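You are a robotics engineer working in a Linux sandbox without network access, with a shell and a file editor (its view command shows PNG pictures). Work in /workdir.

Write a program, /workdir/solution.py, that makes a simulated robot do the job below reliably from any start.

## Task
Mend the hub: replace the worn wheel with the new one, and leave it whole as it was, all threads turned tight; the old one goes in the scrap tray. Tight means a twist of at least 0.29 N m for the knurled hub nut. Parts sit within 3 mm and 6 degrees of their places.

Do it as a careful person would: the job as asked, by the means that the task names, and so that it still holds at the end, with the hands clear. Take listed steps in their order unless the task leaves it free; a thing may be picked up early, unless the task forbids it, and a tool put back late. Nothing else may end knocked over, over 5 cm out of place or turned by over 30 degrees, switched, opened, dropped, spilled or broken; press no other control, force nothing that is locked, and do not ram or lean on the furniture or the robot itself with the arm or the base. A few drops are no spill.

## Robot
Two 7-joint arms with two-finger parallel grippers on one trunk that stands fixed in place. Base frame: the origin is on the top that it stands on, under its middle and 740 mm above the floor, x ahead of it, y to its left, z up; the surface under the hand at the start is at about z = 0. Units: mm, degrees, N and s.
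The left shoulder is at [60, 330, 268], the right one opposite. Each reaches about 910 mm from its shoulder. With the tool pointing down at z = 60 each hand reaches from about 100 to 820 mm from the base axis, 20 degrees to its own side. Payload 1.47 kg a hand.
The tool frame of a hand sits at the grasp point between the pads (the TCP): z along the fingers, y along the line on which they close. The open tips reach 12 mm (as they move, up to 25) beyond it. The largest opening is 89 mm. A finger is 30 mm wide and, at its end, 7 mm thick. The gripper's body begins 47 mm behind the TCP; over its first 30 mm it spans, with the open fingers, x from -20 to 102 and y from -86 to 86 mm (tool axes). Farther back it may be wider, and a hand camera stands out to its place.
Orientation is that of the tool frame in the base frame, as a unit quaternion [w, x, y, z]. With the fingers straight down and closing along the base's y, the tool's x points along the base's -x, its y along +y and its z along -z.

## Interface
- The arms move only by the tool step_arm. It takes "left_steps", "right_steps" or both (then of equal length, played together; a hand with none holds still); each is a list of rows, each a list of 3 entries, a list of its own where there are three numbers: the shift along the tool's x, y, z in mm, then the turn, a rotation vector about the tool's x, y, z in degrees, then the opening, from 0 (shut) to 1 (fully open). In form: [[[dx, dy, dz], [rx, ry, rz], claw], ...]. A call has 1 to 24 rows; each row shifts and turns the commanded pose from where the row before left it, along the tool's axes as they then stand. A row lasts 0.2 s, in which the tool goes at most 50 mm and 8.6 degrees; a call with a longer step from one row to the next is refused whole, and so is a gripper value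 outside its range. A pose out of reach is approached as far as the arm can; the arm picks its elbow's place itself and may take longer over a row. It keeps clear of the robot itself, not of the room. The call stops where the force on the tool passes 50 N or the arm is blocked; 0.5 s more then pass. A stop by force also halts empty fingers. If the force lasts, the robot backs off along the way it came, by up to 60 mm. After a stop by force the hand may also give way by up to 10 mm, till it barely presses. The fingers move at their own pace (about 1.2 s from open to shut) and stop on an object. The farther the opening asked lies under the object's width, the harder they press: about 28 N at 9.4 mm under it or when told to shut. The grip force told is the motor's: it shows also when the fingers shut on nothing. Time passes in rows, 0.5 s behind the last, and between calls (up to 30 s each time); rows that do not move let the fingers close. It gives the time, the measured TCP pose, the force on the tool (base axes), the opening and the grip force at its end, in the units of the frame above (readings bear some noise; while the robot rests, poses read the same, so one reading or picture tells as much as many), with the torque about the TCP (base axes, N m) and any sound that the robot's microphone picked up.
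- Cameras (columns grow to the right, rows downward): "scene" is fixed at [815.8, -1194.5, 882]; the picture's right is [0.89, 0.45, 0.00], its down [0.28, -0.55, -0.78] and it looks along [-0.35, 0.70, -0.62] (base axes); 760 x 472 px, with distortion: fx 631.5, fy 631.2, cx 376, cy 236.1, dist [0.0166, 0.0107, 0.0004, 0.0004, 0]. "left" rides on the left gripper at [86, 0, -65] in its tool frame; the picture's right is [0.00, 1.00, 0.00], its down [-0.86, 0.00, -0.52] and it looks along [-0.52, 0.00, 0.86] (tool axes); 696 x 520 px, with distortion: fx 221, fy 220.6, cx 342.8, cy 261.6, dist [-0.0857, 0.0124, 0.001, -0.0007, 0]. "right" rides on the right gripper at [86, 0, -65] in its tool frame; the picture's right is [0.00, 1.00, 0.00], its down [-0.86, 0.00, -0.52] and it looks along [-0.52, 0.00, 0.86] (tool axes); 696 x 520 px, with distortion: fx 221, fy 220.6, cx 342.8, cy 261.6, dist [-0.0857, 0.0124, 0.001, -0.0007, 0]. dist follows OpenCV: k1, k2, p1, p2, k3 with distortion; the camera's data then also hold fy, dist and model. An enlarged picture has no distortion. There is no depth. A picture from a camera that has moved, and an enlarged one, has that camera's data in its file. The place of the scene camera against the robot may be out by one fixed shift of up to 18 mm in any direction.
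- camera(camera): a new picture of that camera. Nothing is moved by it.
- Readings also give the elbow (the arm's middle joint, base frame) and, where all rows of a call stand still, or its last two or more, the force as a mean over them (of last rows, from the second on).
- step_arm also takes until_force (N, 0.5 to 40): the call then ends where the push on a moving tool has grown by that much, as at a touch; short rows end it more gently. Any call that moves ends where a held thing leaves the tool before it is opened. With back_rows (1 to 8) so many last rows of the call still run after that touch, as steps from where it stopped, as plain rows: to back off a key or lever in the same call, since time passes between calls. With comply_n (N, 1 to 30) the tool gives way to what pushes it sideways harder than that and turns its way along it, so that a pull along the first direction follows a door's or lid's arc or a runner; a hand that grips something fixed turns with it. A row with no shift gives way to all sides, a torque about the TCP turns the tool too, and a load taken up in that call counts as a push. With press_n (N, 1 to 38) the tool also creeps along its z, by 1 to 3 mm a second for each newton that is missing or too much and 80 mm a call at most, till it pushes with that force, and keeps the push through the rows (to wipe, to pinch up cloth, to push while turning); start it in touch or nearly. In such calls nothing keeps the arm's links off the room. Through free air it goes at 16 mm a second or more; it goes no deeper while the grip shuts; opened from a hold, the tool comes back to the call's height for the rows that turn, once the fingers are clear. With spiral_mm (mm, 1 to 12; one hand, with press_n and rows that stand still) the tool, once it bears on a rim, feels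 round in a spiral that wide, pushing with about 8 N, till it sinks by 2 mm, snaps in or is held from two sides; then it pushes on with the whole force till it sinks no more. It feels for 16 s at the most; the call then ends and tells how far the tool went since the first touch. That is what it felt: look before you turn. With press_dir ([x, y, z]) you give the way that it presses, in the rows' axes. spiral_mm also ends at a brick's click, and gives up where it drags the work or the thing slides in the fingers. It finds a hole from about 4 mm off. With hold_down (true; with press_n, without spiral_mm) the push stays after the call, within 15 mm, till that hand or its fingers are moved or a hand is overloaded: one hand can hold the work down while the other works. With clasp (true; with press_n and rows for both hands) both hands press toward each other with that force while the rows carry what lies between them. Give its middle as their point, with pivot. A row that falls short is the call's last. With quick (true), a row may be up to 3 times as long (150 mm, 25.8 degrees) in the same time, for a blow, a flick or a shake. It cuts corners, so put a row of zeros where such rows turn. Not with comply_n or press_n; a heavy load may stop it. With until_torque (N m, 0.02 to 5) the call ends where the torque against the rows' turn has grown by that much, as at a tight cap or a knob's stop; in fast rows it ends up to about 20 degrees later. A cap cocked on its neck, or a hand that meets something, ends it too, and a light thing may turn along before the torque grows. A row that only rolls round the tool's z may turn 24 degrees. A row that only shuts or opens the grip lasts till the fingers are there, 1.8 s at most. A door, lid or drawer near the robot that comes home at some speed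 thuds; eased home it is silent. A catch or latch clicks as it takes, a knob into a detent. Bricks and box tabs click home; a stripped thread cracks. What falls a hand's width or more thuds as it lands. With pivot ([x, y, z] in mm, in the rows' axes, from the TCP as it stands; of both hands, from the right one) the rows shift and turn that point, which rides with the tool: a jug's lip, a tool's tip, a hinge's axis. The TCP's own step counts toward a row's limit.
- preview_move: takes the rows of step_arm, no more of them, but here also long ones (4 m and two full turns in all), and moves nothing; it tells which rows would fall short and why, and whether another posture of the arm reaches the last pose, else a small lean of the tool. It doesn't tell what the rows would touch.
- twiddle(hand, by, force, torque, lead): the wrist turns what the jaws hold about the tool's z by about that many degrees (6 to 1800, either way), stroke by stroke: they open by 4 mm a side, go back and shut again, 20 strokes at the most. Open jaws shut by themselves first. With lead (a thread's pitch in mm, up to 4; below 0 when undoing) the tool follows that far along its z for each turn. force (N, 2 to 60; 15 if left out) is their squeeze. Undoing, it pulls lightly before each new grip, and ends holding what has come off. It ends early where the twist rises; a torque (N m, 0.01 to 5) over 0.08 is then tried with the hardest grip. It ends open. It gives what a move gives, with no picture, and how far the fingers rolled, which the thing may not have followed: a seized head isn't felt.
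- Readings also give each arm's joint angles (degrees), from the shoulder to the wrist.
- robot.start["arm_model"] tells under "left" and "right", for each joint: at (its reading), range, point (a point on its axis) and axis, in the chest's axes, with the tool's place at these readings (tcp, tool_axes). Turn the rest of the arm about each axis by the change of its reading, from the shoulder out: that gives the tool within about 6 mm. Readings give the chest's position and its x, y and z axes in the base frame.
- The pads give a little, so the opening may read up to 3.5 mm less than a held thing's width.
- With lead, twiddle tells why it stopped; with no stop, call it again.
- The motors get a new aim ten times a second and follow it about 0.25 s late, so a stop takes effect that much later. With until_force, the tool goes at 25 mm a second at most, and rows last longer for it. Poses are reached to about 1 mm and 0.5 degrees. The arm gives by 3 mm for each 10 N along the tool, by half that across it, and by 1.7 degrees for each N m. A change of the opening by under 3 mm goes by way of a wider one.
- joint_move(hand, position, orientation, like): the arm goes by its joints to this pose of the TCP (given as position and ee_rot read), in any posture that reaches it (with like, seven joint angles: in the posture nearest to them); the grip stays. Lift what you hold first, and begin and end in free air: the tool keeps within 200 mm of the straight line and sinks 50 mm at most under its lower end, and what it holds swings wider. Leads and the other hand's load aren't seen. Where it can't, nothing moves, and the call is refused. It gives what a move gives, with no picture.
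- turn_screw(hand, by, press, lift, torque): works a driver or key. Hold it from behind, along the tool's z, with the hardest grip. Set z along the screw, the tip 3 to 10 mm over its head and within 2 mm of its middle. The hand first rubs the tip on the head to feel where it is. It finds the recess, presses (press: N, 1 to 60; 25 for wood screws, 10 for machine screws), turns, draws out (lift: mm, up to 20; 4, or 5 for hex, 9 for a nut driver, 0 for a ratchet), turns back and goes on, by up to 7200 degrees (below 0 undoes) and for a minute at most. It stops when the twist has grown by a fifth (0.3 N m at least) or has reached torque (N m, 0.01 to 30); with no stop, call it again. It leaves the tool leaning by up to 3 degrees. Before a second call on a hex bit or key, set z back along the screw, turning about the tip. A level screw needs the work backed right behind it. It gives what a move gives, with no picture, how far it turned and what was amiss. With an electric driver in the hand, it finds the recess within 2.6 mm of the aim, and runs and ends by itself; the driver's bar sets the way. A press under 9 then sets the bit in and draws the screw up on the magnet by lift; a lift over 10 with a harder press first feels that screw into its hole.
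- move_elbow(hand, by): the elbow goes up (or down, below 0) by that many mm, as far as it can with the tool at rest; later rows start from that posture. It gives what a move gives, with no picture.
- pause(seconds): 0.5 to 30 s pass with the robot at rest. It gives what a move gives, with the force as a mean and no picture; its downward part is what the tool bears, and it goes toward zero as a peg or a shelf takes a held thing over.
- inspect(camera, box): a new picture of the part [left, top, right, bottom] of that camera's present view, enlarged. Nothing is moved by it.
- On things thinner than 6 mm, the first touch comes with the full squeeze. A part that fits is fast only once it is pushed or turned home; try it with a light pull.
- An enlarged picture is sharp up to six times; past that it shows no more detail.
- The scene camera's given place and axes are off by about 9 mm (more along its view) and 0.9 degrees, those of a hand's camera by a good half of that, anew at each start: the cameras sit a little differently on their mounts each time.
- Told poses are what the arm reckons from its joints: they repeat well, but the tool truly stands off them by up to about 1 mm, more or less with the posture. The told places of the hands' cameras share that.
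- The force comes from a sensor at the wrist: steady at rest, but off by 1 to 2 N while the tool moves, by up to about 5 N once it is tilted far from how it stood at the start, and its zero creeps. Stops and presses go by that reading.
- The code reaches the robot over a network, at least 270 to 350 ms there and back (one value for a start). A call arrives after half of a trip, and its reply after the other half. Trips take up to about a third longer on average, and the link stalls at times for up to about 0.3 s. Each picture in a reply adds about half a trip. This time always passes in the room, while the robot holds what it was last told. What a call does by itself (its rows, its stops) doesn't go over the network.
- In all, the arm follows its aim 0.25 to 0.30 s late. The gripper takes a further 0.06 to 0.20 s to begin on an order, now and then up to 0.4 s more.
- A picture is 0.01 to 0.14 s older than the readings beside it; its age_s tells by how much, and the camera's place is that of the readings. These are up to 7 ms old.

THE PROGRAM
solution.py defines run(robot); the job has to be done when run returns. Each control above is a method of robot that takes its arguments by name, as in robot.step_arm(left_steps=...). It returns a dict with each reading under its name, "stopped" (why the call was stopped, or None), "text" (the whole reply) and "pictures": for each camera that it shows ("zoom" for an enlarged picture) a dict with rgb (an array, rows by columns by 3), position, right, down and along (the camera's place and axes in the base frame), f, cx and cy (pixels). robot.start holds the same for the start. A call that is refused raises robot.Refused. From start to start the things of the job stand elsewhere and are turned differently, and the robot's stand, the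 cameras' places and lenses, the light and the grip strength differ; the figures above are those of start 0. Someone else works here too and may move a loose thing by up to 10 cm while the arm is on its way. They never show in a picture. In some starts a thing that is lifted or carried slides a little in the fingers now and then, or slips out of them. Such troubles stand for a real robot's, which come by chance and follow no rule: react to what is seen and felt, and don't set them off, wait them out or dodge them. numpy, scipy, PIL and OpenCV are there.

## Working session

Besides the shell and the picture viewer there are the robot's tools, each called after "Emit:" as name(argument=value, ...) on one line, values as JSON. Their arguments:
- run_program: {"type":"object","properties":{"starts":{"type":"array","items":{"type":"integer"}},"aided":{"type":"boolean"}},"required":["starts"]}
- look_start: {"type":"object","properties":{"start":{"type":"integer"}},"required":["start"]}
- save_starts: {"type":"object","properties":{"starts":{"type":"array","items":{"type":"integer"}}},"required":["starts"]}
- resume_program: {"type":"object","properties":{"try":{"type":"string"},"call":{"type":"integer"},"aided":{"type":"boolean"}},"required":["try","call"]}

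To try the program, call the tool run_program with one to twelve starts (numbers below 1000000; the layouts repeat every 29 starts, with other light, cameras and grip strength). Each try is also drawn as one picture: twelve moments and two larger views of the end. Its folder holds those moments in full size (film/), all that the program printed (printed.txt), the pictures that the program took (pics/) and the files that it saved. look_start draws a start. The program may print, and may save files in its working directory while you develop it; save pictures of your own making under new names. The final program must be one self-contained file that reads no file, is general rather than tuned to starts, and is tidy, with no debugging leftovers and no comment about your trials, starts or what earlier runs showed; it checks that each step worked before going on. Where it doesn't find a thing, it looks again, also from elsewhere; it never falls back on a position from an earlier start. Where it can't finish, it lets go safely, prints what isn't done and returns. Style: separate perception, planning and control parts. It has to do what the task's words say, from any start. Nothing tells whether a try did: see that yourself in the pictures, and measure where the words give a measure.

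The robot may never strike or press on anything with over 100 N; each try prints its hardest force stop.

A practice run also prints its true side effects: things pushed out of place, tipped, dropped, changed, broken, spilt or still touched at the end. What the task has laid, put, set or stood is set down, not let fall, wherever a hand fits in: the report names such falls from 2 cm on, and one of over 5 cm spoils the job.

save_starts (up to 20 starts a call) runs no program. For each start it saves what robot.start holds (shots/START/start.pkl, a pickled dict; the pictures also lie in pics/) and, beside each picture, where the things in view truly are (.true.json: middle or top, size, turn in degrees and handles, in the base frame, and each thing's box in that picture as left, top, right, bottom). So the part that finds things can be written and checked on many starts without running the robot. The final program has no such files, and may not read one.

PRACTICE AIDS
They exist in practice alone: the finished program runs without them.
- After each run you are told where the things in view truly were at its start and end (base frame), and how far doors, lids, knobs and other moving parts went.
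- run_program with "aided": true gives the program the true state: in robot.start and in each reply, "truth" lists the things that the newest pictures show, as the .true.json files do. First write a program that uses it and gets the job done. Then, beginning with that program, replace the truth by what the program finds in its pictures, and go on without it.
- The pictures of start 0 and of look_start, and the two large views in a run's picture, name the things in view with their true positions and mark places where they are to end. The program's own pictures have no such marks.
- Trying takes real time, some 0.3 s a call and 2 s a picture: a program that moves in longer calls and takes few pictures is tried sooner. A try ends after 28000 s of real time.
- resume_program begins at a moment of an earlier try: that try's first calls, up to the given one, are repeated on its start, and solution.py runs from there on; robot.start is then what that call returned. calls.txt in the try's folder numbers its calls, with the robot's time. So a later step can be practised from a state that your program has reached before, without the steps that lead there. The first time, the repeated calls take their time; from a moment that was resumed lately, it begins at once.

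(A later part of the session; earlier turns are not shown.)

```bash
cd /workdir && cat src/b_see2.py src/b_see3.py
```

```text
def edge_strengths(view, points, across):
    """From 0 to 1, how sharply the colour changes across each of the points."""
    change = np.linalg.norm(view.tones(points + across) - view.tones(points - across), axis=-1)
    return view.shows(points) * change / (change + 0.2)


def ring_strengths(view, rings, centre, width, axes=np.eye(3)):
    outward = direction(np.arange(0, 360, 3.0)) @ axes.T
    rings = np.array(rings)[:, None, :]
    points = centre + rings[..., :1] * outward + rings[..., 1:] * axes[:, 2]
    return edge_strengths(view, points, width * outward)


def climb(merit, start, steps):
    """The unknowns near the start at which the merit peaks; steps are the first ones tried."""
    return minimize(lambda unknowns: -merit(unknowns), start, method="Nelder-Mead",
                    options={"initial_simplex": np.vstack([start, start + steps]), "xatol": 0.02}).x


def fit_tray(view, tray):
    """The tray more exactly, by the outline of its rim as it is seen from above."""
    outward = direction(np.arange(0, 360, 90.0))[:, None]
    outline = outward + np.linspace(-0.9, 0.9, 40)[:, None] * np.cross(UP, outward)
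    outline = outline * vec(*TRAY_SIZE, 0) / 2 + TRAY_RIM * UP

    def sharpness(unknowns, width):
        axes = turn(UP * unknowns[2])
        points = at_height(unknowns, 0.0) + outline @ axes.T
        inner, outer = (view.tones(points + way * width * outward @ axes.T) for way in (-1, 1))
        return np.mean(view.shows(points) * np.tanh((inner - outer) @ vec(1, -1, 0) / 2))

    unknowns = at_height(tray.place, tray.angle)
    for width in (6.0, 3.0, 1.5):
        unknowns = climb(partial(sharpness, width=width), unknowns, width * np.diag([1, 1, 0.5]))
    return Placed(at_height(unknowns, 0.0), unknowns[2])


def fit_rings(view, rings, guess, reach):
    """The centre, within reach of the guess, about which the view best shows
    the rings (radius and height), and how much of the first one is sharp."""
    radius, top = rings[0]
    grid = Grid.around(guess, reach + radius + 5, 0.7)
    near = np.linalg.norm(grid.xy - guess[:2], axis=-1) <= reach
    radii = [r for r, height in rings if abs(height - top) <= 1]
    peaks = {z: grid.peak(near * ring_votes(view, radii, grid, z + top))
             for z in guess[2] + np.arange(-9, 10, 3)}
    z = max(peaks, key=lambda z: peaks[z][1])
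    centre = at_height(peaks[z][0], z)
    sight = (centre - view.position) / np.linalg.norm(centre - view.position)
    for width in (1.0, 0.5, 0.25):
        centre = climb(lambda at: ring_strengths(view, rings, at, width).mean(), centre,
                       width * np.array([[1, 0, 0], [0, 1, 0], 3 * sight]))
    strengths = ring_strengths(view, rings[:1], centre, 0.8)
    return centre, float(np.mean(strengths > 0.4) / max(np.mean(strengths > 0), 0.4))


def fit_tilt(view, rings, centre, hinge):
    """How far rings near this centre are tipped about the hinge's direction."""
    top = rings[0][1]
    about_top = [(radius, height - top) for radius, height in rings]

    def sharpness(unknowns, width):
        axes = turn(3 * unknowns[3] * hinge)
        return ring_strengths(view, about_top, unknowns[:3], width, axes).mean()

    unknowns = np.r_[centre + top * UP, 0.0]
    for width in (2.0, 1.0, 0.4):
        unknowns = climb(partial(sharpness, width=width), unknowns, width * np.eye(4))
    return 3 * unknowns[3]


def has_colour_of(view, part, place):
    """Whether the top face there is pink for the new wheel, brass for the collar, else drab."""
    radii = part.radius * np.array([0.65, 0.75, 0.85])[:, None, None]
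    points = place + part.height * UP + radii * direction(np.arange(0, 360, 10))
    shown = view.shows(points)
    if not shown.any():
        return False
    colours = np.median(view.colours(points)[shown], axis=0)[None]
    tints = {NEW_WHEEL: is_red(colours)[0], COLLAR: is_yellow(colours)[0]}
    drab = not any([*tints.values(), is_green(colours, 0.15)[0], is_blue(colours)[0]])
    return tints.get(part, drab)


def likely_places(views, part, grid, floors, count):
    """Places where the views seem to show the part, the likeliest first.
    Each floor is a height, and the places of the grid at which it can lie that high."""
    places = []
    radii = [radius for radius, _ in part.rings[:2]]
    for z, possible in floors:
        top = z + part.height
        shown = np.sum([view.shows(grid.points(top)) for view in views], 0)
        votes = possible * sum(ring_votes(view, radii, grid, top) for view in views) / (shown + 1)
        for _ in range(2 * count):
            place, score = grid.peak(votes)
            votes[level_distance(grid.xy, place) < part.radius] = -1
            place = at_height(place, z)
            fitting = [has_colour_of(view, part, place) for view in views if view.shows(place)]
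            if score > 0.1 and 2 * sum(fitting) >= len(fitting):
                places.append((score, place))
    return [place for _, place in sorted(places, key=lambda found: -found[0])[:count]]


def find_mark(view, place):
    """The bearing of the dark line that shows where the collar's flat is, or None."""
    angles = np.arange(0, 360, 0.5)
    points = place + COLLAR.height * UP + np.arange(14, 19.5)[:, None, None] * direction(angles)
    redness = view.colours(points)[..., 0].mean(0)
    dark = 1 - redness / ndimage.median_filter(redness, 81, mode="wrap")
    darkest = np.argmax(ndimage.uniform_filter1d(dark, 15, mode="wrap"))
    if dark[darkest] < 0.25:
        return None
    off = wrapped(angles - angles[darkest])
    weights = (abs(off) < 10) * np.clip(dark / dark[darkest] - 0.3, 0, 0.4)
    return float(angles[darkest] + np.average(off, weights=weights))


def lone_things(views, grid, z):
    """The cells, at this height, of each small thing that has bare bench all round it."""
    points = grid.points(z)
    solid = sum(view.shows(points) * (1 - 3 * is_green(view.colours(points))) for view in views) > 0
    patches, count = ndimage.label(ndimage.binary_opening(solid, iterations=round(2 / grid.step)))
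    areas = np.bincount(patches.ravel()) * grid.step ** 2
    return [grid.xy[patches == i] for i in range(1, count + 1) if 250 < areas[i] < 4500]


def find_standing(view, part, guess):
    """A part that stands on its rim, by its outline from straight above: its place,
    and the way that its top faces, which for the nut is away from its boss."""
    for cells in lone_things([view], Grid.around(guess, 60, 0.5), part.radius):
        middle = cells.mean(0)
        axes = np.linalg.svd(cells - middle, full_matrices=False)[2]
        along, across = axes @ (cells - middle).T
        if abs(np.ptp(along) - 2 * part.radius) < 5 and np.ptp(across) < part.height + 9:
            boss = across[abs(along) < 0.55 * part.radius].mean()
            return at_height(middle, 0.0), at_height(axes[1], 0.0) * (-1 if boss > 0 else 1)
    raise Trouble(f"the {part.name} doesn't stand there")


def is_face_down(view, part, place):
    return False


def fit_mount(views, sightings, z):
    """A camera's mount and a fixed thing's place, from where it seemed to be in several views."""
    def misfit(unknowns):
        mount, place = unknowns[:6], at_height(unknowns[6:], z)
        errors = [mount / [5, 5, 5, 0.6, 0.6, 0.6]]
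        for view, sighting in zip(views, sightings):
            seen = view.axes @ (sighting - view.position)
            error = turn(mount[3:]) @ seen + mount[:3] - view.axes @ (place - view.position)
            in_depth = seen * (error @ seen) / (seen @ seen)
            errors.append((error - in_depth) / 0.3 + in_depth / 1.0)
        return np.concatenate(errors)

    fit = least_squares(misfit, np.r_[np.zeros(6), np.mean(sightings, 0)[:2]])
    return fit.x[:6], at_height(fit.x[6:], z), float(np.abs(fit.fun[6:]).max())


class Camera:
    """A hand's camera, with what has been learnt about its colours and its mount."""

    def __init__(self, robot, side, hands):
        self.robot, self.side, self.hands = robot, side, hands
        self.first = robot.start["pictures"][side]
        self.first_pose = hands.position(side), hands.axes(side)
        self.balance = white_balance(self.first)
        self.mount = np.zeros(6)

    def view(self, picture):
        return View(picture, self.balance, self.mount)

    def whole(self):
        return self.view(self.robot.camera(camera=self.side)["pictures"][self.side])

    def close_up(self, centre, radius):
        """An enlarged view of a level disc."""
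        position, axes = self.first_pose
        change = self.hands.axes(self.side) @ axes.T
        now = {name: change @ self.first[name] for name in ("right", "down", "along")}
        off_tcp = change @ (self.first["position"] - position)
        now["position"] = self.hands.position(self.side) + off_tcp
        outline = centre + radius * direction(np.arange(0, 360, 15))
        u, v = self.view(self.first | now).project(outline)
        height, width = self.first["rgb"].shape[:2]
        box = np.clip([u.min(), v.min(), u.max(), v.max()], [0, 0, 20, 20],
                      [width - 20, height - 20, width, height])
        reply = self.robot.inspect(camera=self.side, box=box.astype(int).tolist())
        return self.view(reply["pictures"]["zoom"])
```

```bash
cd /workdir && cat src/c_arm.py src/d_room.py src/e_plan.py
```

```text
# =============================================================================
# Planning
# =============================================================================

class Arm:
    """Kinematics and bulk of one arm, for many postures at once."""

    STRETCH = 642.0     # from the shoulder to the wrist, at most
    # Spheres round the hand: centre in the tool frame, and radius.
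    PALM = [[0, 0, -200, 44], [0, 0, -155, 44], [0, 0, -118, 48], [-36, 0, -110, 26],
            [0, 28, -78, 31], [0, -28, -78, 31], [92, 0, -72, 24], [60, 0, -100, 14]]
    OPEN_FINGER = [[0, 65, -60, 22], [0, 56, -28, 18], [0, 48, -2, 15]]
    SHUT_FINGER = [[0, 30, -48, 22], [0, 12, -16, 18], [0, 0, 10, 15]]

    def __init__(self, side, start):
        model = start["arm_model"][side]
        chest, axes = np.array(start["chest position"]), np.array(start["chest axes"])
        self.mirror = 1.0 if side == "right" else -1.0
        self.zero = np.array(model["at"], float)
        self.limits = np.array(model["range"], float)
        self.points = chest + np.array(model["point"]) @ axes
        self.axes = np.array(model["axis"]) @ axes
        self.axes /= np.linalg.norm(self.axes, axis=1, keepdims=True)
        self.tcp = chest + np.array(model["tcp"]) @ axes
        self.tool = (np.array(model["tool_axes"]) @ axes).T
        self.shoulder = self.points[1]

    def frames(self, joints):
        """TCP, tool axes, and each joint's point and axis."""
        rotation = np.tile(np.eye(3), (len(joints), 1, 1))
        offset = np.zeros((len(joints), 3))
        points, axes = [], []
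        for point, axis, angle in zip(self.points, self.axes, (joints - self.zero).T):
            points.append(rotation @ point + offset)
            axes.append(rotation @ axis)
            rotation = rotation @ turn(angle[:, None] * axis)
            offset = points[-1] - rotation @ point
        return (rotation @ self.tcp + offset, rotation @ self.tool,
                np.stack(points, 1), np.stack(axes, 1))

    def unwound(self, poses):
        """The poses with their headings counted within the wrist's one turn."""
        poses = np.array(poses, float)
        out = poses[..., :2] - self.shoulder[:2]
        middle = np.degrees(np.arctan2(out[..., 1], out[..., 0]))
        poses[..., 3] = middle + wrapped(poses[..., 3] - middle)
        return poses

    def step_toward(self, joints, poses):
        """The least change of the joints that goes to the poses, and the gap before it."""
        tcp, tool, points, axes = self.frames(joints)
        twist = Rotation.from_matrix(tool_axes(poses) @ tool.swapaxes(1, 2)).as_rotvec()
        error = np.hstack([(poses[:, :3] - tcp) / 1000, twist])
        rates = np.concatenate([np.cross(axes, tcp[:, None] - points) / 1000, axes], 2)
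        normal = rates.swapaxes(1, 2) @ rates + 1e-4 * np.eye(6)
        change = (rates @ np.linalg.solve(normal, error[..., None]))[..., 0]
        return joints + np.degrees(change), 1000 * np.linalg.norm(error[:, :3], axis=1)

    def postures(self, joints, start, poses, steps=12):
        """The joints at each of the poses, come to straight from start, and their misses."""
        joints = np.broadcast_to(joints, (len(poses), 7))
        for share in np.minimum(np.arange(1, steps + 3) / steps, 1):
            joints, miss = self.step_toward(joints, start + (poses - start) * share)
        return joints, miss

    def upright(self, poses, swivel=0.0):
        """The joints at poses near one another, and their misses, with the elbow
        up: the upper arm is rolled out of the upright plane by swivel alone."""
        middle = poses[:, :3].mean(0)
        out = bearing(middle - self.shoulder)
        joints = vec(self.mirror * out, 0, 0, 120, 0, 60, 0)
        start = pose(self.frames(joints[None])[0][0], out)
        joints, miss = self.postures(joints, start, self.unwound(poses))
        for settling in np.arange(10) < 8:
            joints[:, 2] += settling * np.clip(swivel - joints[:, 2], -15, 15)
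            joints, miss = self.step_toward(joints, poses)
        return joints, miss

    def follow(self, joints, path):
        """The joints along one finely divided path, and their misses."""
        joints, passed, misses = joints[None], [], []
        for target in path:
            for _ in range(3):
                joints, miss = self.step_toward(joints, target[None])
            passed.append(joints[0])
            misses.append(miss[0])
        return np.array(passed), np.array(misses)

    def spheres(self, joints, shut=False):
        """Centres and radii of spheres that cover the moving links; the hand's come last."""
        tcp, tool, points, axes = self.frames(joints)
        shoulder, elbow, wrist = points[:, 1], points[:, 3], points[:, 4]
        upper, fore = self.mirror * axes[:, 2], self.mirror * axes[:, 4]
        crook = wrist - fore * np.sum((wrist - elbow) * fore, 1, keepdims=True)
        by_shoulder, by_elbow = self.mirror * axes[:, 1], -self.mirror * axes[:, 3]
        by_wrist = -self.mirror * axes[:, 5]
        links = [
            (shoulder + 90 * by_shoulder, 52), (shoulder + 90 * by_shoulder + 60 * upper, 50),
            (shoulder + 85 * by_shoulder + 120 * upper, 52), (shoulder + 130 * upper, 52),
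            (shoulder + 200 * upper, 46), (shoulder + 260 * upper, 48),
            (elbow, 48), (elbow + 85 * by_elbow, 48),
            ((elbow + crook) / 2 + 40 * fore + 100 * by_elbow, 42),
            (crook + 90 * fore + 85 * by_elbow, 45), (crook + 100 * fore, 48),
            (crook + 165 * fore, 43), (crook + 230 * fore, 43),
            (crook + 245 * fore + 65 * by_wrist, 42), (wrist - 50 * fore + 75 * by_wrist, 38),
            (wrist + 65 * by_wrist, 42), (wrist, 42), (points[:, 6] - 90 * tool[..., 2], 45)]
        finger = np.array(self.SHUT_FINGER if shut else self.OPEN_FINGER)
        hand = np.vstack([self.PALM, finger, finger * [1, -1, 1, 1]])
        centres = np.concatenate([np.stack([centre for centre, _ in links], 1),
                                  tcp[:, None] + hand[:, :3] @ tool.swapaxes(1, 2)], 1)
        return centres, np.r_[[radius for _, radius in links], hand[:, 3]]

    def play(self, joints):
        """How far each posture is from the joints' ends and from full stretch, as a length."""
        ends = np.minimum(joints - self.limits[:, 0], self.limits[:, 1] - joints)
        stretch = np.linalg.norm(self.frames(joints)[2][:, 4] - self.shoulder, axis=1)
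        return np.minimum((ends * [2, 2, 2, 20, 2, 2, 1]).min(1), self.STRETCH - stretch)


def gap_to_post(points, centre, radius, top):
    aside = np.hypot(points[..., 0] - centre[0], points[..., 1] - centre[1]) - radius
    return np.hypot(np.maximum(aside, 0), np.maximum(points[..., 2] - top, 0))


def gap_to_mast(points):
    """The robot's own mast: a round foot, and a pole that leans back from it."""
    pole = np.hypot(0.97 * (points[..., 0] - 18 + 0.257 * points[..., 2]), points[..., 1]) - 24
    return np.minimum(pole, gap_to_post(points, (0, 0), 48, 48))


class Room:
    """What stands round the robot, as it was last seen."""

    def __init__(self):
        self.bench = self.wall = self.leaflet = self.tray = self.hub = self.rest = None
        self.parts = {}     # the point on which each part stands, under its middle
        self.facing = dict.fromkeys(SMALL_PARTS, UP)    # the way that each one's top faces

    def forget_work(self):
        self.hub = self.rest = None
        self.parts.clear()

    def gaps(self, points, without=()):
        """The distance from each point to the nearest thing, some parts or "tray" left out."""
        gaps = [gap_to_mast(points)]
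        gaps += [gap_to_post(points, place, part.radius, place[2] + part.height)
                 for part, place in self.parts.items() if part not in without]
        if self.hub is not None:
            gaps += [gap_to_post(points, self.hub, *size) for size in HUB_SHAPE]
        if self.rest is not None:
            gaps += [gap_to_post(points, self.rest, *size) for size in REST_SHAPE]
        if self.wall is not None:
            gaps.append(self.wall[1] - 15 - points @ self.wall[0])
        if self.leaflet is not None:
            width, depth, height = LEAFLET_SIZE
            back, side, z = self.leaflet.local(points)
            face = (z * LEAFLET_LEAN - back * height) / np.hypot(LEAFLET_LEAN, height)
            off = np.maximum.reduce([face, back - depth, z - height, 0 * z])
            gaps.append(np.hypot(np.maximum(abs(side) - width / 2 - 8, 0), off) - 5)
        if self.tray is not None and "tray" not in without:
            along, across, z = self.tray.local(points)
            rim = np.maximum(abs(along) - TRAY_SIZE[0] / 2, abs(across) - TRAY_SIZE[1] / 2)
            gaps.append(np.hypot(rim + 2, np.maximum(z - TRAY_RIM, 0)) - 2)
        return np.minimum.reduce(gaps)

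    def gap_round(self, part, places, without):
        """The least gap between the things and the part's underside at these places."""
        radii = part.radius * np.array([0.3, 0.65, 1.0])[:, None, None, None]
        return self.gaps(places[:, None] + radii * direction(np.arange(0, 360, 20)), without).min()

    def seat_of(self, part):
        return at_height(self.hub, part.seat)

    def is_seated(self, part):
        return np.linalg.norm(self.parts[part] - self.seat_of(part)) < 3

    def stack_at(self, place):
        """The parts that lie over or under the place."""
        return [part for part, at in self.parts.items() if level_distance(at, place) < part.radius]

    def floors(self, part, grid):
        """The heights at which the part may have come to lie, each with its places on the grid:
        the bench and the tray, the wheels' tops and the spindle."""
        tops = [(self.parts[wheel] + wheel.height * UP, wheel.radius + 5)
                for wheel in WHEELS if wheel is not part]
        tops += [(self.seat_of(part), 12), (at_height(self.hub, SPINDLE_TOP - 3), 12)]
        if part is NEW_WHEEL:
            tops.append((self.rest, 150))
        return [(0.0, self.gaps(grid.points(0.0), (*self.parts, "tray")) > 5),
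                *((middle[2], level_distance(grid.xy, middle) < radius) for middle, radius in tops)]

    def free_places(self, radius, spacing):
        """Places on the bench with bare top for this far round them."""
        bare = ndimage.distance_transform_edt(self.bench > 0) * WORK_AREA.step
        skip = round(spacing / WORK_AREA.step)
        places = WORK_AREA.points(0.0)[::skip, ::skip][bare[::skip, ::skip] > radius]
        return places[self.gaps(places) > radius]


@dataclass(frozen=True)
class Clasp:
    """A way for a wheel between both hands: its stations from where it lies to
    where it is set down, and each arm's joints at them."""
    merit: float
    stations: np.ndarray
    joints: dict


class Planner:
    """Chooses poses and ways that keep the arms clear of the room and of each other."""

    MARGIN = 5.0        # the least clearance that is accepted
    AMPLE = 25.0        # more than this is no better

    def __init__(self, room, hands):
        self.room, self.hands, self.arms = room, hands, hands.arms

    def both_reach(self, places):
        """Which of the places lie in the open and within reach of both hands."""
        reaches = [level_distance(places, arm.shoulder) for arm in self.arms.values()]
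        return (self.room.gaps(places) > 40) & (np.maximum(*reaches) < 800)

    def own_clearance(self, side, joints, without=(), shut=False):
        """For each posture, the room left to things and, counted alike, to the arm's limits."""
        arm = self.arms[side]
        centres, radii = arm.spheres(joints, shut)
        gaps = self.room.gaps(centres, without)
        for column in (self.arms[name].shoulder for name in SIDES):
            gaps[:, 6:] = np.minimum(gaps[:, 6:], gap_to_post(centres[:, 6:], column, 55, 310))
        gaps[:, :-6] = np.minimum(gaps[:, :-6], centres[:, :-6, 2] + 5)     # all but the fingers
        return np.minimum((gaps - radii).min(1), arm.play(joints))

    def mutual_clearance(self, joints):
        (left, radii), (right, _) = (self.arms[side].spheres(joints[side]) for side in SIDES)
        squares = (np.sum(left ** 2, -1)[:, :, None] + np.sum(right ** 2, -1)[:, None]
                   - 2 * left @ right.swapaxes(1, 2))
        return (np.sqrt(squares) - radii[:, None] - radii).min((1, 2))

    def clearance(self, side, joints, misses=0.0, without=()):
        """As own_clearance, with the other arm where it is now."""
        both = {name: joints if name == side else self.hands.joints(name)[None] for name in SIDES}
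        room = np.minimum(self.own_clearance(side, joints, without), self.mutual_clearance(both))
        return np.minimum(room, self.AMPLE) - 100 * (np.asarray(misses) > 1)

    def path_clearance(self, side, poses, without=()):
        """The least clearance on straight lines through the poses, from where the hand is."""
        path = divided([self.hands.pose(side), *poses], 20, 10)
        return self.clearance(side, *self.arms[side].follow(self.hands.joints(side), path),
                              without).min()

    def route(self, side, goal):
        """Postures to swing through to the goal's: itself, or one other before it."""
        start = self.hands.joints(side)
        shares = np.linspace(0, 1, 16)[:, None, None]

        def least(a, b):
            joints = (a + shares * (b - a)).reshape(-1, 7)
            return self.clearance(side, joints).reshape(len(shares), -1).min(0)

        wanted = self.clearance(side, np.array([start, goal])).min() - 3
        if least(start[None], goal[None])[0] >= wanted:
            return [goal]
        places = np.mgrid[150:451:75, -480:321:80, 220:421:100].reshape(3, -1).T
        detours, misses = self.arms[side].upright(
            np.array([pose(place, bearing(place - self.arms[side].shoulder)) for place in places]))
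        detours = np.vstack([np.c_[detours[misses < 1, :6], np.full(sum(misses < 1), roll)]
                             for roll in (start[6], (start[6] + goal[6]) / 2, goal[6])])
        clear = np.minimum(least(start[None], detours), least(detours, goal[None]))
        length = np.linalg.norm(detours - start, axis=1) + np.linalg.norm(detours - goal, axis=1)
        best = np.argmax(np.minimum(clear, wanted) - length / 100)
        if clear[best] < min(wanted, self.MARGIN):
            raise Trouble(f"no clear way for the {side} arm")
        return [detours[best], goal]

    def best_pose(self, side, target, heading, aside=0.0, without=(), nod=0.0, step=15.0):
        """A clear pose few steps off the wanted heading, the target that far toward its camera."""
        turns = wrapped(np.arange(0, 360, step))
        poses = np.array([pose(target - aside * direction(angle), angle, nod=nod)
                          for angle in heading + turns])
        clear = self.clearance(side, *self.arms[side].upright(poses), without)
        best = np.argmax(np.minimum(clear, 15) - abs(turns) / 20)
        if clear[best] < 0:
            raise Trouble(f"no room for the {side} hand there")
        return self.arms[side].unwound(poses[best])

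    def room_at(self, side, part, place):
        """The most clearance that an upright hand can have over the part there, and at it."""
        heights = [OVER_ALL] if part in WHEELS else [OVER_ALL, place[2] + grip_height(part)]
        poses = np.array([pose(at_height(place, z), heading)
                          for z in heights for heading in range(0, 360, 30)])
        joints, misses = self.arms[side].upright(poses)
        clear = self.own_clearance(side, joints, [part, *self.room.stack_at(place)])
        return (clear - 100 * (misses > 1)).reshape(len(heights), -1).min(0).max()

    def hand_for(self, part, place):
        """The hand to see to the part there: the worker, unless only the helper has room."""
        return max((WORKER, HELPER), key=lambda side: min(self.room_at(side, part, place), 2))

    def is_cramped(self, part, place):
        """Whether a small part lies on the bench where no upright hand gets at it."""
        return place[2] < 5 and (level_distance(place, self.arms[HELPER].shoulder) < 160
                                 or all(self.room_at(side, part, place) < 2 for side in SIDES))

    def stroke(self, side):
        """The lowest and highest headings to which the hand can roll where it is."""
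        here, ends = self.hands.pose(side), []
        for way in (-1, 1):
            path = here + np.outer(way * np.arange(0, 340, 5), pose(np.zeros(3), 1))
            joints, misses = self.arms[side].follow(self.hands.joints(side), path)
            clear = self.clearance(side, joints, misses, SMALL_PARTS) > 12
            clear[:4] = clear[4]
            ends.append(path[max(np.argmin(np.r_[clear, False]) - 1, 0), 3])
        return ends

    def carrying_way(self, side, part, target):
        """Poses that bring the held part level over the target and down to it, round
        what is in the way; and the clearance along them."""
        here = self.hands.pose(side)
        over = raised_to(target, here[2])
        best = -np.inf, None
        for bow in (0, 70, -70, 140, -140):
            middle = shifted((here + over) / 2, bow * direction(bearing(over - here) + 90))
            way = [middle, over, target]
            clear = self.path_clearance(side, way, (part,))
            if clear > best[0] + 3:
                best = clear, way
            if clear > 15:
                break
        return best

    def parking_costs(self, side, part, poses):
        """What speaks against leaving the held part at each pose: a long way, one that passes
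        over other things, the edge of the worker's reach, the robot's body, and the wheel's way."""
        here, room = self.hands.pose(side), self.room
        passed = np.linspace(here, poses, 12)[..., :3] * [1, 1, 0]
        over_things = (room.gaps(passed, (part,)) < part.radius) & (
            level_distance(passed, room.hub) > HUB_SHAPE[0][0] + part.radius + 1)
        reach = level_distance(poses, self.arms[WORKER].shoulder)
        return (level_distance(poses, here) / 30 + abs(poses[:, 3] - here[3]) / 30
                + 8 * over_things.any(0) + np.maximum(abs(reach - 450) - 140, 0) / 6
                + np.maximum(230 - np.hypot(*poses.T[:2]), 0) / 12
                + np.maximum(270 - level_distance(poses, self.arms[HELPER].shoulder), 0) / 8
                + 12 * (level_distance(poses, room.tray.place) < 250))

    def parking_way(self, side, part, z, nod=0.0, regrip=0.0):
        """A way to a free place, not far off, where the held part can be left
        and be gripped again with the hand turned by regrip."""
        here, arm = self.hands.pose(side), self.arms[side]
        places = self.room.free_places(part.radius + 22, 21)
        places = places[(level_distance(places, self.room.hub) < 480) & (places[:, 0] > 90)
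                        & (level_distance(places, self.arms[WORKER].shoulder) < 690)]
        poses = [pose(at_height(place, z), here[3] + angle, nod=nod)
                 for place in places for angle in range(0, 360, 45)]
        if poses:
            poses = arm.unwound(poses)
            grips = (arm.unwound(poses + pose(np.zeros(3), angle)) for angle in {0.0, regrip})
            postures = (arm.postures(self.hands.joints(side), here, grip) for grip in grips)
            clear = np.min([self.clearance(side, *posture, (part,)) for posture in postures], 0)
            for best in np.argsort(self.parking_costs(side, part, poses) - clear)[:25]:
                along, way = self.carrying_way(side, part, poses[best])
                if along > max(self.MARGIN, min(clear[best] - 3, 12)):
                    return way
        raise Trouble(f"no free place for the {part.name}")

    def clasp_clearances(self, stations, swivel, without):
        """The clearances and joints along many ways at once, each a column of stations.
        The elbows' swivel is that at the end of the way, from where the joints are traced back."""
        pairs = np.array([[clasp_poses(station, 3.0) for station in row] for row in stations])
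        joints, clear = {}, []
        for side, poses in zip(SIDES, np.moveaxis(pairs, 2, 0)):
            arm = self.arms[side]
            passed = [arm.upright(poses[-1], swivel)]
            for later, earlier in zip(poses[::-1], poses[-2::-1]):
                passed.insert(0, arm.postures(passed[0][0], later, earlier, steps=3))
            joints[side], misses = map(np.concatenate, zip(*passed))
            shut = poses[0, 0, 4] > 0
            clear.append(self.own_clearance(side, joints[side], without, shut) - 100 * (misses > 1))
        clear = np.minimum.reduce([*clear, self.mutual_clearance(joints) - 14])
        shape = stations.shape[:2]
        return clear.reshape(shape), {side: joints[side].reshape(*shape, 7) for side in SIDES}

    def place_in_tray(self, angle, lean):
        """Where a wheel clasped at this bearing leaves the fingers most room, and how much."""
        cradle = [(93, 56), (93, -56)]
        tips = [(91 + 27 * np.tan(np.radians(lean)), y) for y in (15, -15)] if lean else cradle
        tray = self.room.tray
        corners = np.vstack([tips, -np.array(cradle)]) @ turn(UP * (angle - tray.angle))[:2, :2].T
        high = np.maximum(corners.max(0), WORN_WHEEL.radius)
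        low = np.minimum(corners.min(0), -WORN_WHEEL.radius)
        place = tray.place + turn(UP * tray.angle) @ vec(*-(low + high) / 2, TRAY_FLOOR)
        return place, np.min(np.array(TRAY_SIZE) - 6 - (high - low)) / 2

    def clasp_ends(self, wheel, lean):
        """The stations, all round, at which the wheel can be set down where it belongs,
        and the room that the fingers have there."""
        bearings = self.room.tray.angle + np.arange(0, 360, 4.0)
        ends = [self.place_in_tray(angle, lean) if wheel is WORN_WHEEL
                else (self.room.seat_of(wheel), np.inf) for angle in bearings]
        places, slack = zip(*ends)
        return np.array([pose(*end, lean) for end in zip(places, bearings)]), np.array(slack)

    def clasps_with(self, wheel, bow, swivel, lean, cost):
        """The clear ways with this bow of the path, swivel of the elbows and last lean."""
        without = (wheel, "tray")
        shares = np.r_[0, np.linspace(0, 1, 8), 1][:, None]
        ends, slack = self.clasp_ends(wheel, lean)
        starts = np.array([pose(self.room.parts[wheel], end[3], min(lean, 15)) for end in ends])
        sideways = pose(direction(bearing(ends[0] - starts[0]) + 90), 0)
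        stations = np.array([starts + share * (ends - starts + 4 * bow * (1 - share) * sideways)
                             for share in shares])
        stations[1:-1, :, 2] = WHEEL_CARRIED_AT
        if self.room.gap_round(wheel, stations[1:-1, 0, :3], without) < self.MARGIN:
            return
        table, joints = self.clasp_clearances(stations, swivel, without)
        table[-1] = np.minimum(table[-1], 2.5 * slack)
        rows, count = np.arange(len(shares)), len(ends)
        for swing in range(-30, 31, 2):
            cells = np.round(np.arange(count) + swing * shares).astype(int) % count
            clear = np.take_along_axis(table, cells, 1).min(0)
            merit = np.minimum(clear, 15) - abs(swing) / 6 - cost
            merit += ndimage.uniform_filter1d(np.clip(clear, 0, 25), 9, mode="wrap") / 16
            best = np.argmax(merit)
            if clear[best] > 0:
                chosen = rows, cells[:, best]
                yield Clasp(merit[best], stations[chosen],
                            {side: joints[side][chosen] for side in SIDES})

    def clasps(self, wheel):
        """Different ways for both hands to carry the wheel to where it belongs, the best first."""
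        found, distinct = [], []
        for bow, swivel, lean in product((0, 40, -40), (0, -25, 25, -55), (0, 15, 22, 29, 35, 41)):
            cost = abs(bow) / 20 + abs(swivel) / 18 + lean / (12 if wheel is WORN_WHEEL else 2)
            if all(clasp.merit < 13 - cost for clasp in found):
                found += self.clasps_with(wheel, bow, swivel, lean, cost)
        for clasp in sorted(found, key=lambda clasp: -clasp.merit):
            if all(abs(wrapped(clasp.stations - other.stations)).max() > 14 for other in distinct):
                distinct.append(clasp)
        return distinct
```

```bash
cd /workdir && cat src/g_ctl.py src/z_log.py; cat off.py crop.py ed.py lg.sh lint.py
```

```text
# =============================================================================
# Control
# =============================================================================

class Hands:
    """Moves the hands and keeps the newest readings."""

    ROWS_PER_CALL = 24

    def __init__(self, robot):
        self.robot = robot
        self.readings = dict(robot.start)
        self.claws = dict.fromkeys(SIDES, 1.0)
        self.arms = {side: Arm(side, robot.start) for side in SIDES}
        self.aims, self.aimed_axes = {}, {}
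        for side in SIDES:
            self.start_afresh(side)

    def position(self, side):
        return np.array(self.readings[f"{side}_position"], float)

    def axes(self, side):
        return Rotation.from_quat(self.readings[f"{side}_ee_rot"], scalar_first=True).as_matrix()

    def pose(self, side):
        """The measured pose, its heading counted as the wrist is wound."""
        arm, place, (x, y, _) = self.arms[side], self.position(side), self.axes(side).T
        roughly = bearing(place - arm.shoulder) - arm.mirror * self.joints(side)[6]
        lean, nod = np.degrees(np.arcsin([-y[2], -x[2]]))
        return pose(place, roughly + wrapped(bearing(x) - roughly), lean, nod)

    def joints(self, side):
        return np.array(self.readings[f"{side}_joint angles"], float)

    def width(self, side):
        return self.readings[f"{side}_gripper_width"]

    def force(self, side):
        return np.array(self.readings[f"{side}_ft_force"], float)

    def twist(self, side):
        """The torque on the tool about the upright."""
        return self.readings[f"{side}_wrist_torque"][2]

    def note(self, reply):
        self.readings.update(reply)
        for side in SIDES:
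            if f"{side}_mean force" in reply:
                self.readings[f"{side}_ft_force"] = reply[f"{side}_mean force"]
        return reply

    def start_afresh(self, side):
        """Reckon the next move from where the hand is, not from where it was sent."""
        self.aims[side], self.aimed_axes[side] = self.pose(side), self.axes(side)

    def rows(self, side, path):
        """The path as steps along and about the tool's own axes."""
        rows, place, axes = [], self.aims[side][:3], self.aimed_axes[side]
        for target in path:
            shift = (target[:3] - place) @ axes
            twist = Rotation.from_matrix(axes.T @ tool_axes(target)).as_rotvec(degrees=True)
            rows.append([shift.round(4).tolist(), twist.round(4).tolist(), self.claws[side]])
            place, axes = target[:3], tool_axes(target)
        return rows

    def play(self, paths, **options):
        """Send the hands along finely divided paths. True if a touch or twist
        that was asked for ended the move; any other stop is trouble."""
        length = max(map(len, paths.values()))
        for first in range(0, length, self.ROWS_PER_CALL):
            steps = {}
            for side, path in paths.items():
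                part = path[first:first + self.ROWS_PER_CALL]
                steps[f"{side}_steps"] = self.rows(side, part)
                self.aims[side], self.aimed_axes[side] = part[-1], tool_axes(part[-1])
            reply = self.note(self.robot.step_arm(**steps, **options))
            fell_short = "out of reach" in reply["text"]
            if reply["stopped"] or fell_short or "comply_n" in options:
                for side in paths:
                    self.start_afresh(side)
            if fell_short:
                raise Trouble("a pose was out of reach")
            if reply["stopped"]:
                if not options.keys() & {"until_force", "until_torque"}:
                    raise Trouble(reply["stopped"])
                return True
        return False

    def move(self, side, *poses, stride=30.0, turning=8.0, settle=0, **options):
        """Go straight through the poses, by at most stride and turning in each row."""
        path = divided([self.aims[side], *poses], stride, turning)
        return self.play({side: path + path[-1:] * settle}, **options)

    def continued(self, pairs):
        """The hands' present aims and then these pairs, with no jump in their headings."""
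        pairs = np.array([[self.aims[side] for side in SIDES], *pairs])
        pairs[..., 3] = np.unwrap(pairs[..., 3], axis=0, period=360)
        return list(pairs)

    def both_can_reach(self, pairs):
        """Whether the robot itself expects to get through these pairs of poses."""
        paths = (divided(self.continued(pairs), stride, 45) for stride in range(10, 500, 5))
        path = np.array(next(path for path in paths if len(path) <= self.ROWS_PER_CALL))
        steps = {f"{side}_steps": self.rows(side, path[:, i]) for i, side in enumerate(SIDES)}
        return "fall short" not in self.robot.preview_move(**steps)["text"]

    def move_both(self, *pairs, stride=20.0, settle=0, **options):
        """As move, for pairs of poses; each hand turns the short way."""
        path = divided(self.continued(pairs), stride, 6.0)
        path = np.array(path + path[-1:] * settle)
        return self.play({side: path[:, i] for i, side in enumerate(SIDES)}, **options)

    def swing(self, side, joints):
        """Go by the joints to this posture."""
        place, axes, _, _ = self.arms[side].frames(joints[None])
        try:
            reply = self.note(self.robot.joint_move(
                hand=side, position=place[0].tolist(), like=joints.tolist(),
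                orientation=Rotation.from_matrix(axes[0]).as_quat(scalar_first=True).tolist()))
        except self.robot.Refused as refusal:
            raise Trouble(str(refusal)) from refusal
        self.start_afresh(side)
        if reply["stopped"]:
            raise Trouble(reply["stopped"])

    def open_to(self, side, opening):
        self.claws[side] = float(np.clip(opening / FULL_OPENING, 0, 1))
        self.play({side: [self.aims[side]]})


class Hold:
    """Both hands' hold on a wheel. It keeps their push on the rim steady, and
    makes up for the way in which the arms give under it."""

    PUSH = 18.0
    GIVE = 0.32         # of each arm, in mm for each newton of that push
    TURNING_GIVE = 2.0  # in degrees for each N m

    def __init__(self, hands, way, station):
        self.hands, self.way, self.station = hands, np.array(way), station
        self.gap = 3.0
        self.trim = np.zeros((2, 6))
        self.idle_forces = None

    def go(self, *stations, stride=2.5, **options):
        self.station = stations[-1]
        pairs = [clasp_poses(station, self.gap) + self.trim for station in stations]
        return self.hands.move_both(*pairs, stride=stride, settle=3, **options)

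    def way_to(self, place):
        """The stations of the planned way from where the hands are to over this place."""
        here, there = (np.argmin(level_distance(self.way, at)) for at in (self.station, place))
        return self.way[np.linspace(here, there, abs(there - here) + 1).round().astype(int)]

    def forces(self):
        return np.array([self.hands.force(side) - self.hands.axes(side) @ idle
                         for side, idle in zip(SIDES, self.idle_forces)])

    def push(self):
        left, right = self.forces() @ direction(self.station[3])
        return (left - right) / 2

    def weight(self):
        """What the hands bear; below zero where they press down."""
        return -self.forces()[:, 2].sum()

    def errors(self):
        """How far each hand stands from where it would just touch a wheel at the station."""
        return [self.hands.position(side) for side in SIDES] - clasp_poses(self.station)[:, :3]

    def has_wheel(self):
        return self.idle_forces is not None and self.push() > 5

    def steady(self, by_feel=(False, False, False)):
        """Correct the next move by what is measured now. Along the axes on which something
        else holds the wheel, go by the forces; along the others, by the hands' places.
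        An upright hand also turns till both its fingers bear on the rim."""
        if not self.has_wheel():
            raise Trouble("the wheel isn't between the hands")
        apart = np.outer([1, -1], direction(self.station[3]))
        yielding = self.GIVE * (self.forces() - self.PUSH * apart + 1.5 * UP)
        errors = self.errors() - apart * np.sum(self.errors() * apart) / 2
        placing = self.GIVE * (self.push() - self.PUSH) * apart - 0.7 * errors
        self.trim[:, :3] += np.clip(np.where(by_feel, yielding, placing), -2.5, 2.5)
        twists = vec(*map(self.hands.twist, SIDES)) * [self.station[4] == 0, True]
        self.trim[:, 3] += self.TURNING_GIVE * (twists - np.clip(twists, -0.1, 0.1))

    def take(self, station):
        """Come down on both sides of the wheel and close in on it."""
        self.gap = 6.0
        self.go(shifted(station, 22 * UP), stride=20)
        if self.go(station, stride=4, until_force=8):
            raise Trouble("the fingers met something at the wheel")
        self.idle_forces = [self.hands.force(side) @ self.hands.axes(side) for side in SIDES]
        for self.gap in (-2.0, -4.0, -6.5):
            self.go(station)
            if self.has_wheel():
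                break
        for _ in range(4):
            self.steady(by_feel=(True, True, True))
            self.go(station)
        off = at_height(self.errors().mean(0), 0.0)
        self.station = shifted(station, off)
        self.trim[:, :3] -= off

    def lift(self):
        """Ease the wheel off what it sits on, and raise it."""
        for by in (3, 5, 8):
            self.go(shifted(self.station, by * UP), stride=1.7)
            self.steady(by_feel=(True, True, False))
        self.go(raised_to(self.station, WHEEL_CARRIED_AT), stride=6)
        self.steady()

    def carry(self, goal):
        way = self.way_to(goal)
        for first in range(0, len(way), 2):
            self.go(*way[first:first + 2], stride=12)
            self.steady()

    def sink(self, goal):
        """Go down toward the goal in short steps till something takes the
        wheel's weight; how far above the goal that was."""
        for z in (SPINDLE_TOP - 4, *(goal[2] + np.arange(26, -5, -3))):
            if z < self.station[2]:
                self.go(raised_to(goal, z), stride=8 if self.station[2] - z > 4 else 1.6)
                if self.weight() < -1:
                    break
                self.steady()
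        return self.station[2] + self.errors()[:, 2].mean() - goal[2]

    def set_down(self, goal, play):
        """Bring the wheel down to the goal, trying beside it by this play where it catches."""
        for aside in tries_round(1.2 * play, rings=2):
            target = shifted(goal, aside)
            self.go(raised_to(target, self.station[2]))
            if self.sink(target) < 2 + play:
                return
            self.go(shifted(self.station, 6 * UP))
        raise Trouble("the wheel doesn't go down to its place")

    def transfer(self, start, goal, play):
        """Move the wheel; if that fails with it still held, put it back."""
        self.take(start)
        start = self.station
        try:
            self.lift()
            self.carry(goal)
            self.set_down(goal, play)
        except Trouble:
            if self.has_wheel():
                self.lift()
                self.carry(start)
                self.set_down(start, 1.5)
            raise

    def release(self):
        """Take the hands off the rim as they stand, and raise them together."""
        errors = self.errors()
        self.station = shifted(self.station, errors.mean(0))
        self.trim[:, :3] = (errors - errors.mean(0)) * self.has_wheel()
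        self.gap = max(self.gap, 2.5)
        self.go(shifted(self.station, 0.5 * UP), stride=1.5)
        self.go(shifted(self.station, 16 * UP), stride=4)
        self.go(raised_to(self.station, WHEEL_CARRIED_AT), stride=20)


# ---- development only: logging wrapper ----
import pickle as _pickle, re as _re
_log = open("log.txt", "w", buffering=1)
_jl = open("joints.txt", "w", buffering=1)
np.set_printoptions(precision=1, suppress=True, linewidth=220)
def LOG(*a): print(*a, file=_log)
class _Proxy:
    def __init__(s, robot): s.r = robot; s.start = robot.start; s.Refused = robot.Refused; s.n = 0; s.seen = {}
    def __getattr__(s, name):
        def call(**kw):
            s.n += 1
            r = getattr(s.r, name)(**kw)
            for x in r.get("truth") or []:
                v = [int(c) for c in (*x.get("centre", (0, 0, 0)), x.get("yaw", 0), x.get("tilt", 0))]
                if x["name"] in s.seen and np.abs(np.subtract(s.seen[x["name"]], v)).max() > 1: LOG("     truth", x["name"], v); s.seen[x["name"]] = v
                s.seen.setdefault(x["name"], v)
            if name in ("camera", "inspect"): return r
            if "left_joint angles" in r and "right_joint angles" in r: print(s.n, *r["left_joint angles"], *r["right_joint angles"], file=_jl)
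            sides = [h for h in SIDES if h + "_steps" in kw or kw.get("hand") == h]
            opt = {k: v for k, v in kw.items() if k.startswith(("until", "press", "spiral", "comply"))}
            extra = [l[:150] for l in r["text"].split("\n") if l and not l.startswith(("left_", "right_", "chest", "time", "stopped", "head pan", "hardest press", "stops so far")) and "joints allow" not in l]
            line = f"{s.n} {r.get('time','')} {name[:4]}"
            for h in sides:
                if h + "_position" not in r: continue
                x = Rotation.from_quat(r[h + "_ee_rot"], scalar_first=True).as_matrix()[:, 0]
                line += f" {h[0]}{np.array(r[h+'_position'])} h{bearing(x):.1f} F{np.array(r.get(h+'_mean force', r[h+'_ft_force']))} T{r[h+'_wrist_torque'][2]} w{r[h+'_gripper_width']}"
            LOG(_re.sub(r" +", " ", line).replace("[ ", "["), *([opt] if opt else []), (r["stopped"] or "")[:90], *extra)
            return r
        return call
def _trace(owner, name, show=lambda r: ""):
    f = getattr(owner, name) if not isinstance(owner, dict) else owner[name]
    def g(*a, **k):
        tag = " ".join(x.name if isinstance(x, Part) else x for x in a if isinstance(x, (Part, str)))
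        if show is None:
            LOG("==", name, tag); j = a[0]
            _pickle.dump({k: v for k, v in j.__dict__.items() if k in ("hub_by", "flat")} | {"err": {p.name: v for p, v in j.sighting_error.items()}, "parts": {p.name: v for p, v in j.room.parts.items()},
              "room": {k: ((v.place, v.angle) if isinstance(v, Placed) else v) for k, v in j.room.__dict__.items() if k not in ("parts", "facing")}, "mount": {h: c.mount for h, c in j.cameras.items()}, "bal": {h: c.balance for h, c in j.cameras.items()}}, open(f"state{j.hands.robot.n}.pkl", "wb"))
        try: r = f(*a, **k)
        except Trouble as e: LOG("  !!", name, tag, e); raise
        if show is not None: LOG("  ->", name, tag, show(r))
        return r
    if isinstance(owner, dict): owner[name] = g
    else: setattr(owner, name, g)
for _n in ("take_off", "put_on", "tighten", "scrap_wheel", "fit_wheel", "screw_on", "let_go", "rearrange"):
    if hasattr(Job, _n): _trace(Job, _n, None)
_trace(globals(), "fit_rings", lambda r: f"{r[0]} {r[1]:.2f}")
for _n in ("fit_tilt", "find_mark", "fit_mount", "find_tray", "fit_tray", "find_leaflet", "find_wall", "likely_places", "find_standing", "is_face_down"): _trace(globals(), _n, str)
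_trace(Job, "locate", str)
_trace(Planner, "clasps", lambda r: r and f"{r[0].merit:.1f} {r[0].stations[0]} {r[0].stations[-1]}")
_trace(Planner, "stroke", lambda r: np.array(r))
_run = run
def run(robot): _run(_Proxy(robot))
Job.ATTEMPTS = 5
import json,glob,re,os,numpy as np
from PIL import Image
import sol_dev as S
def pic(f):
    d=json.load(open(f[:-4]+".json")); d=d.get("camera",d) if "position" not in d else d
    d={k:(np.array(v,float) if isinstance(v,list) else v) for k,v in d.items()}
    d["rgb"]=np.array(Image.open(f).convert("RGB")); return d
def balances(run): return {s:S.white_balance(pic(f"runs/{run}/pics/000_{s}.png")) for s in S.SIDES}
def survey_views(run,skip=0):
    b=balances(run)
    fs=[f for f in sorted(glob.glob(f"runs/{run}/pics/*.png")) if re.search(r"/(?!000)\d+_(left|right)",f)][skip:skip+6]
    return [S.View(pic(f),b[f.split("_")[-1][:-4]]) for f in fs],fs
from off import *
import sys
def crops(run,p,lo,hi,n=6,half=55):
    p=S.vec(*p); tiles=[]
    for f in sorted(glob.glob(f"runs/{run}/pics/*zoom.png")):
        k=int(os.path.basename(f).split("_")[0])
        if not lo<=k<=hi: continue
        d=pic(f); v=S.View(d,np.ones(3)); u,w=v.project(p); H,W=d["rgb"].shape[:2]
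        if 0.2*W<u<0.8*W and 0.2*H<w<0.8*H and len(tiles)<n:
            r=d["f"]*half/np.linalg.norm(p-v.position)
            tiles.append(Image.fromarray(d["rgb"]).crop((int(u-r),int(w-r),int(u+r),int(w+r))).resize((300,300),Image.BICUBIC)); print(os.path.basename(f),v.position.round())
    return tiles
def sheet(tiles,cols=5):
    o=Image.new("RGB",(300*cols,300*((len(tiles)-1)//cols+1)))
    for i,t in enumerate(tiles): o.paste(t,(i%cols*300,i//cols*300))
    o.save("my/m.png")
def sub(f,a,b,c=1):
    f='src/'+f; s=open(f).read(); assert a in s,(f,a); open(f,'w').write(s.replace(a,b) if c==0 else s.replace(a,b,c))
def cut(f,a,b,new):
    f='src/'+f; s=open(f).read(); i=s.index(a); j=s.index(b,i) if b else len(s); open(f,'w').write(s[:i]+new+s[j:])
#!/bin/bash
# lg.sh try from to
sed -n "/$2/,/${3:-ZZZZ}/p" runs/$1/log.txt | sed -E 's/ w(88.[0-9]|89.[0-9]|0.[0-9])//g; s/ T-?0.0[0-3]? / /g; s/ step//; s/until_//; s/stopped in row ([0-9]+) \(([a-z]+) hand\)/STOP\1/; s/^([0-9]+) [0-9.]+/\1/' | cut -c1-${4:-150}
import ast,builtins,symtable,sys,collections,re
src=open('sol_dev.py').read(); top=symtable.symtable(src,'s','exec')
defined={s.get_name() for s in top.get_symbols() if s.is_assigned() or s.is_imported() or s.is_namespace()}
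def walk(t):
    for s in t.get_symbols():
        if s.is_global() and s.is_referenced() and s.get_name() not in defined and not hasattr(builtins,s.get_name()): print('undefined',s.get_name(),t.get_name())
    for c in t.get_children(): walk(c)
walk(top)
tree=ast.parse(src); loads=collections.Counter(); defs=set()
for n in ast.walk(tree):
    if isinstance(n,ast.Name): (loads.update([n.id]) if isinstance(n.ctx,ast.Load) else defs.add(n.id))
    if isinstance(n,ast.Attribute): (loads.update([n.attr]) if isinstance(n.ctx,ast.Load) else defs.add(n.attr))
    if isinstance(n,(ast.FunctionDef,ast.ClassDef)): defs.add(n.name)
    if isinstance(n,ast.alias): defs.add(n.asname or n.name)
u=[d for d in defs if not loads[d] and d not in('_','run','__init__')]
if u: print('unused',u)
for n in ast.walk(tree):
    if isinstance(n,ast.Attribute) and isinstance(n.ctx,ast.Load) and n.attr not in defs and re.fullmatch(r'(self\.)?(self|hands|room|planner|hold|arm|view|camera|clasp|job)',ast.unparse(n.value)): print('no attr',ast.unparse(n))
    if isinstance(n,ast.FunctionDef):
        st={x.id for x in ast.walk(n) if isinstance(x,ast.Name) and isinstance(x.ctx,ast.Store)}|{a.arg for a in n.args.args}; ld={x.id for x in ast.walk(n) if isinstance(x,ast.Name) and isinstance(x.ctx,ast.Load)}
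        if st-ld-{'_','self'}: print('unused local',n.name,st-ld-{'_','self'})
L=[i+1 for i,l in enumerate(src.split('\n')) if len(l)>100]
if L and len(sys.argv)>1: print('long',L)
```

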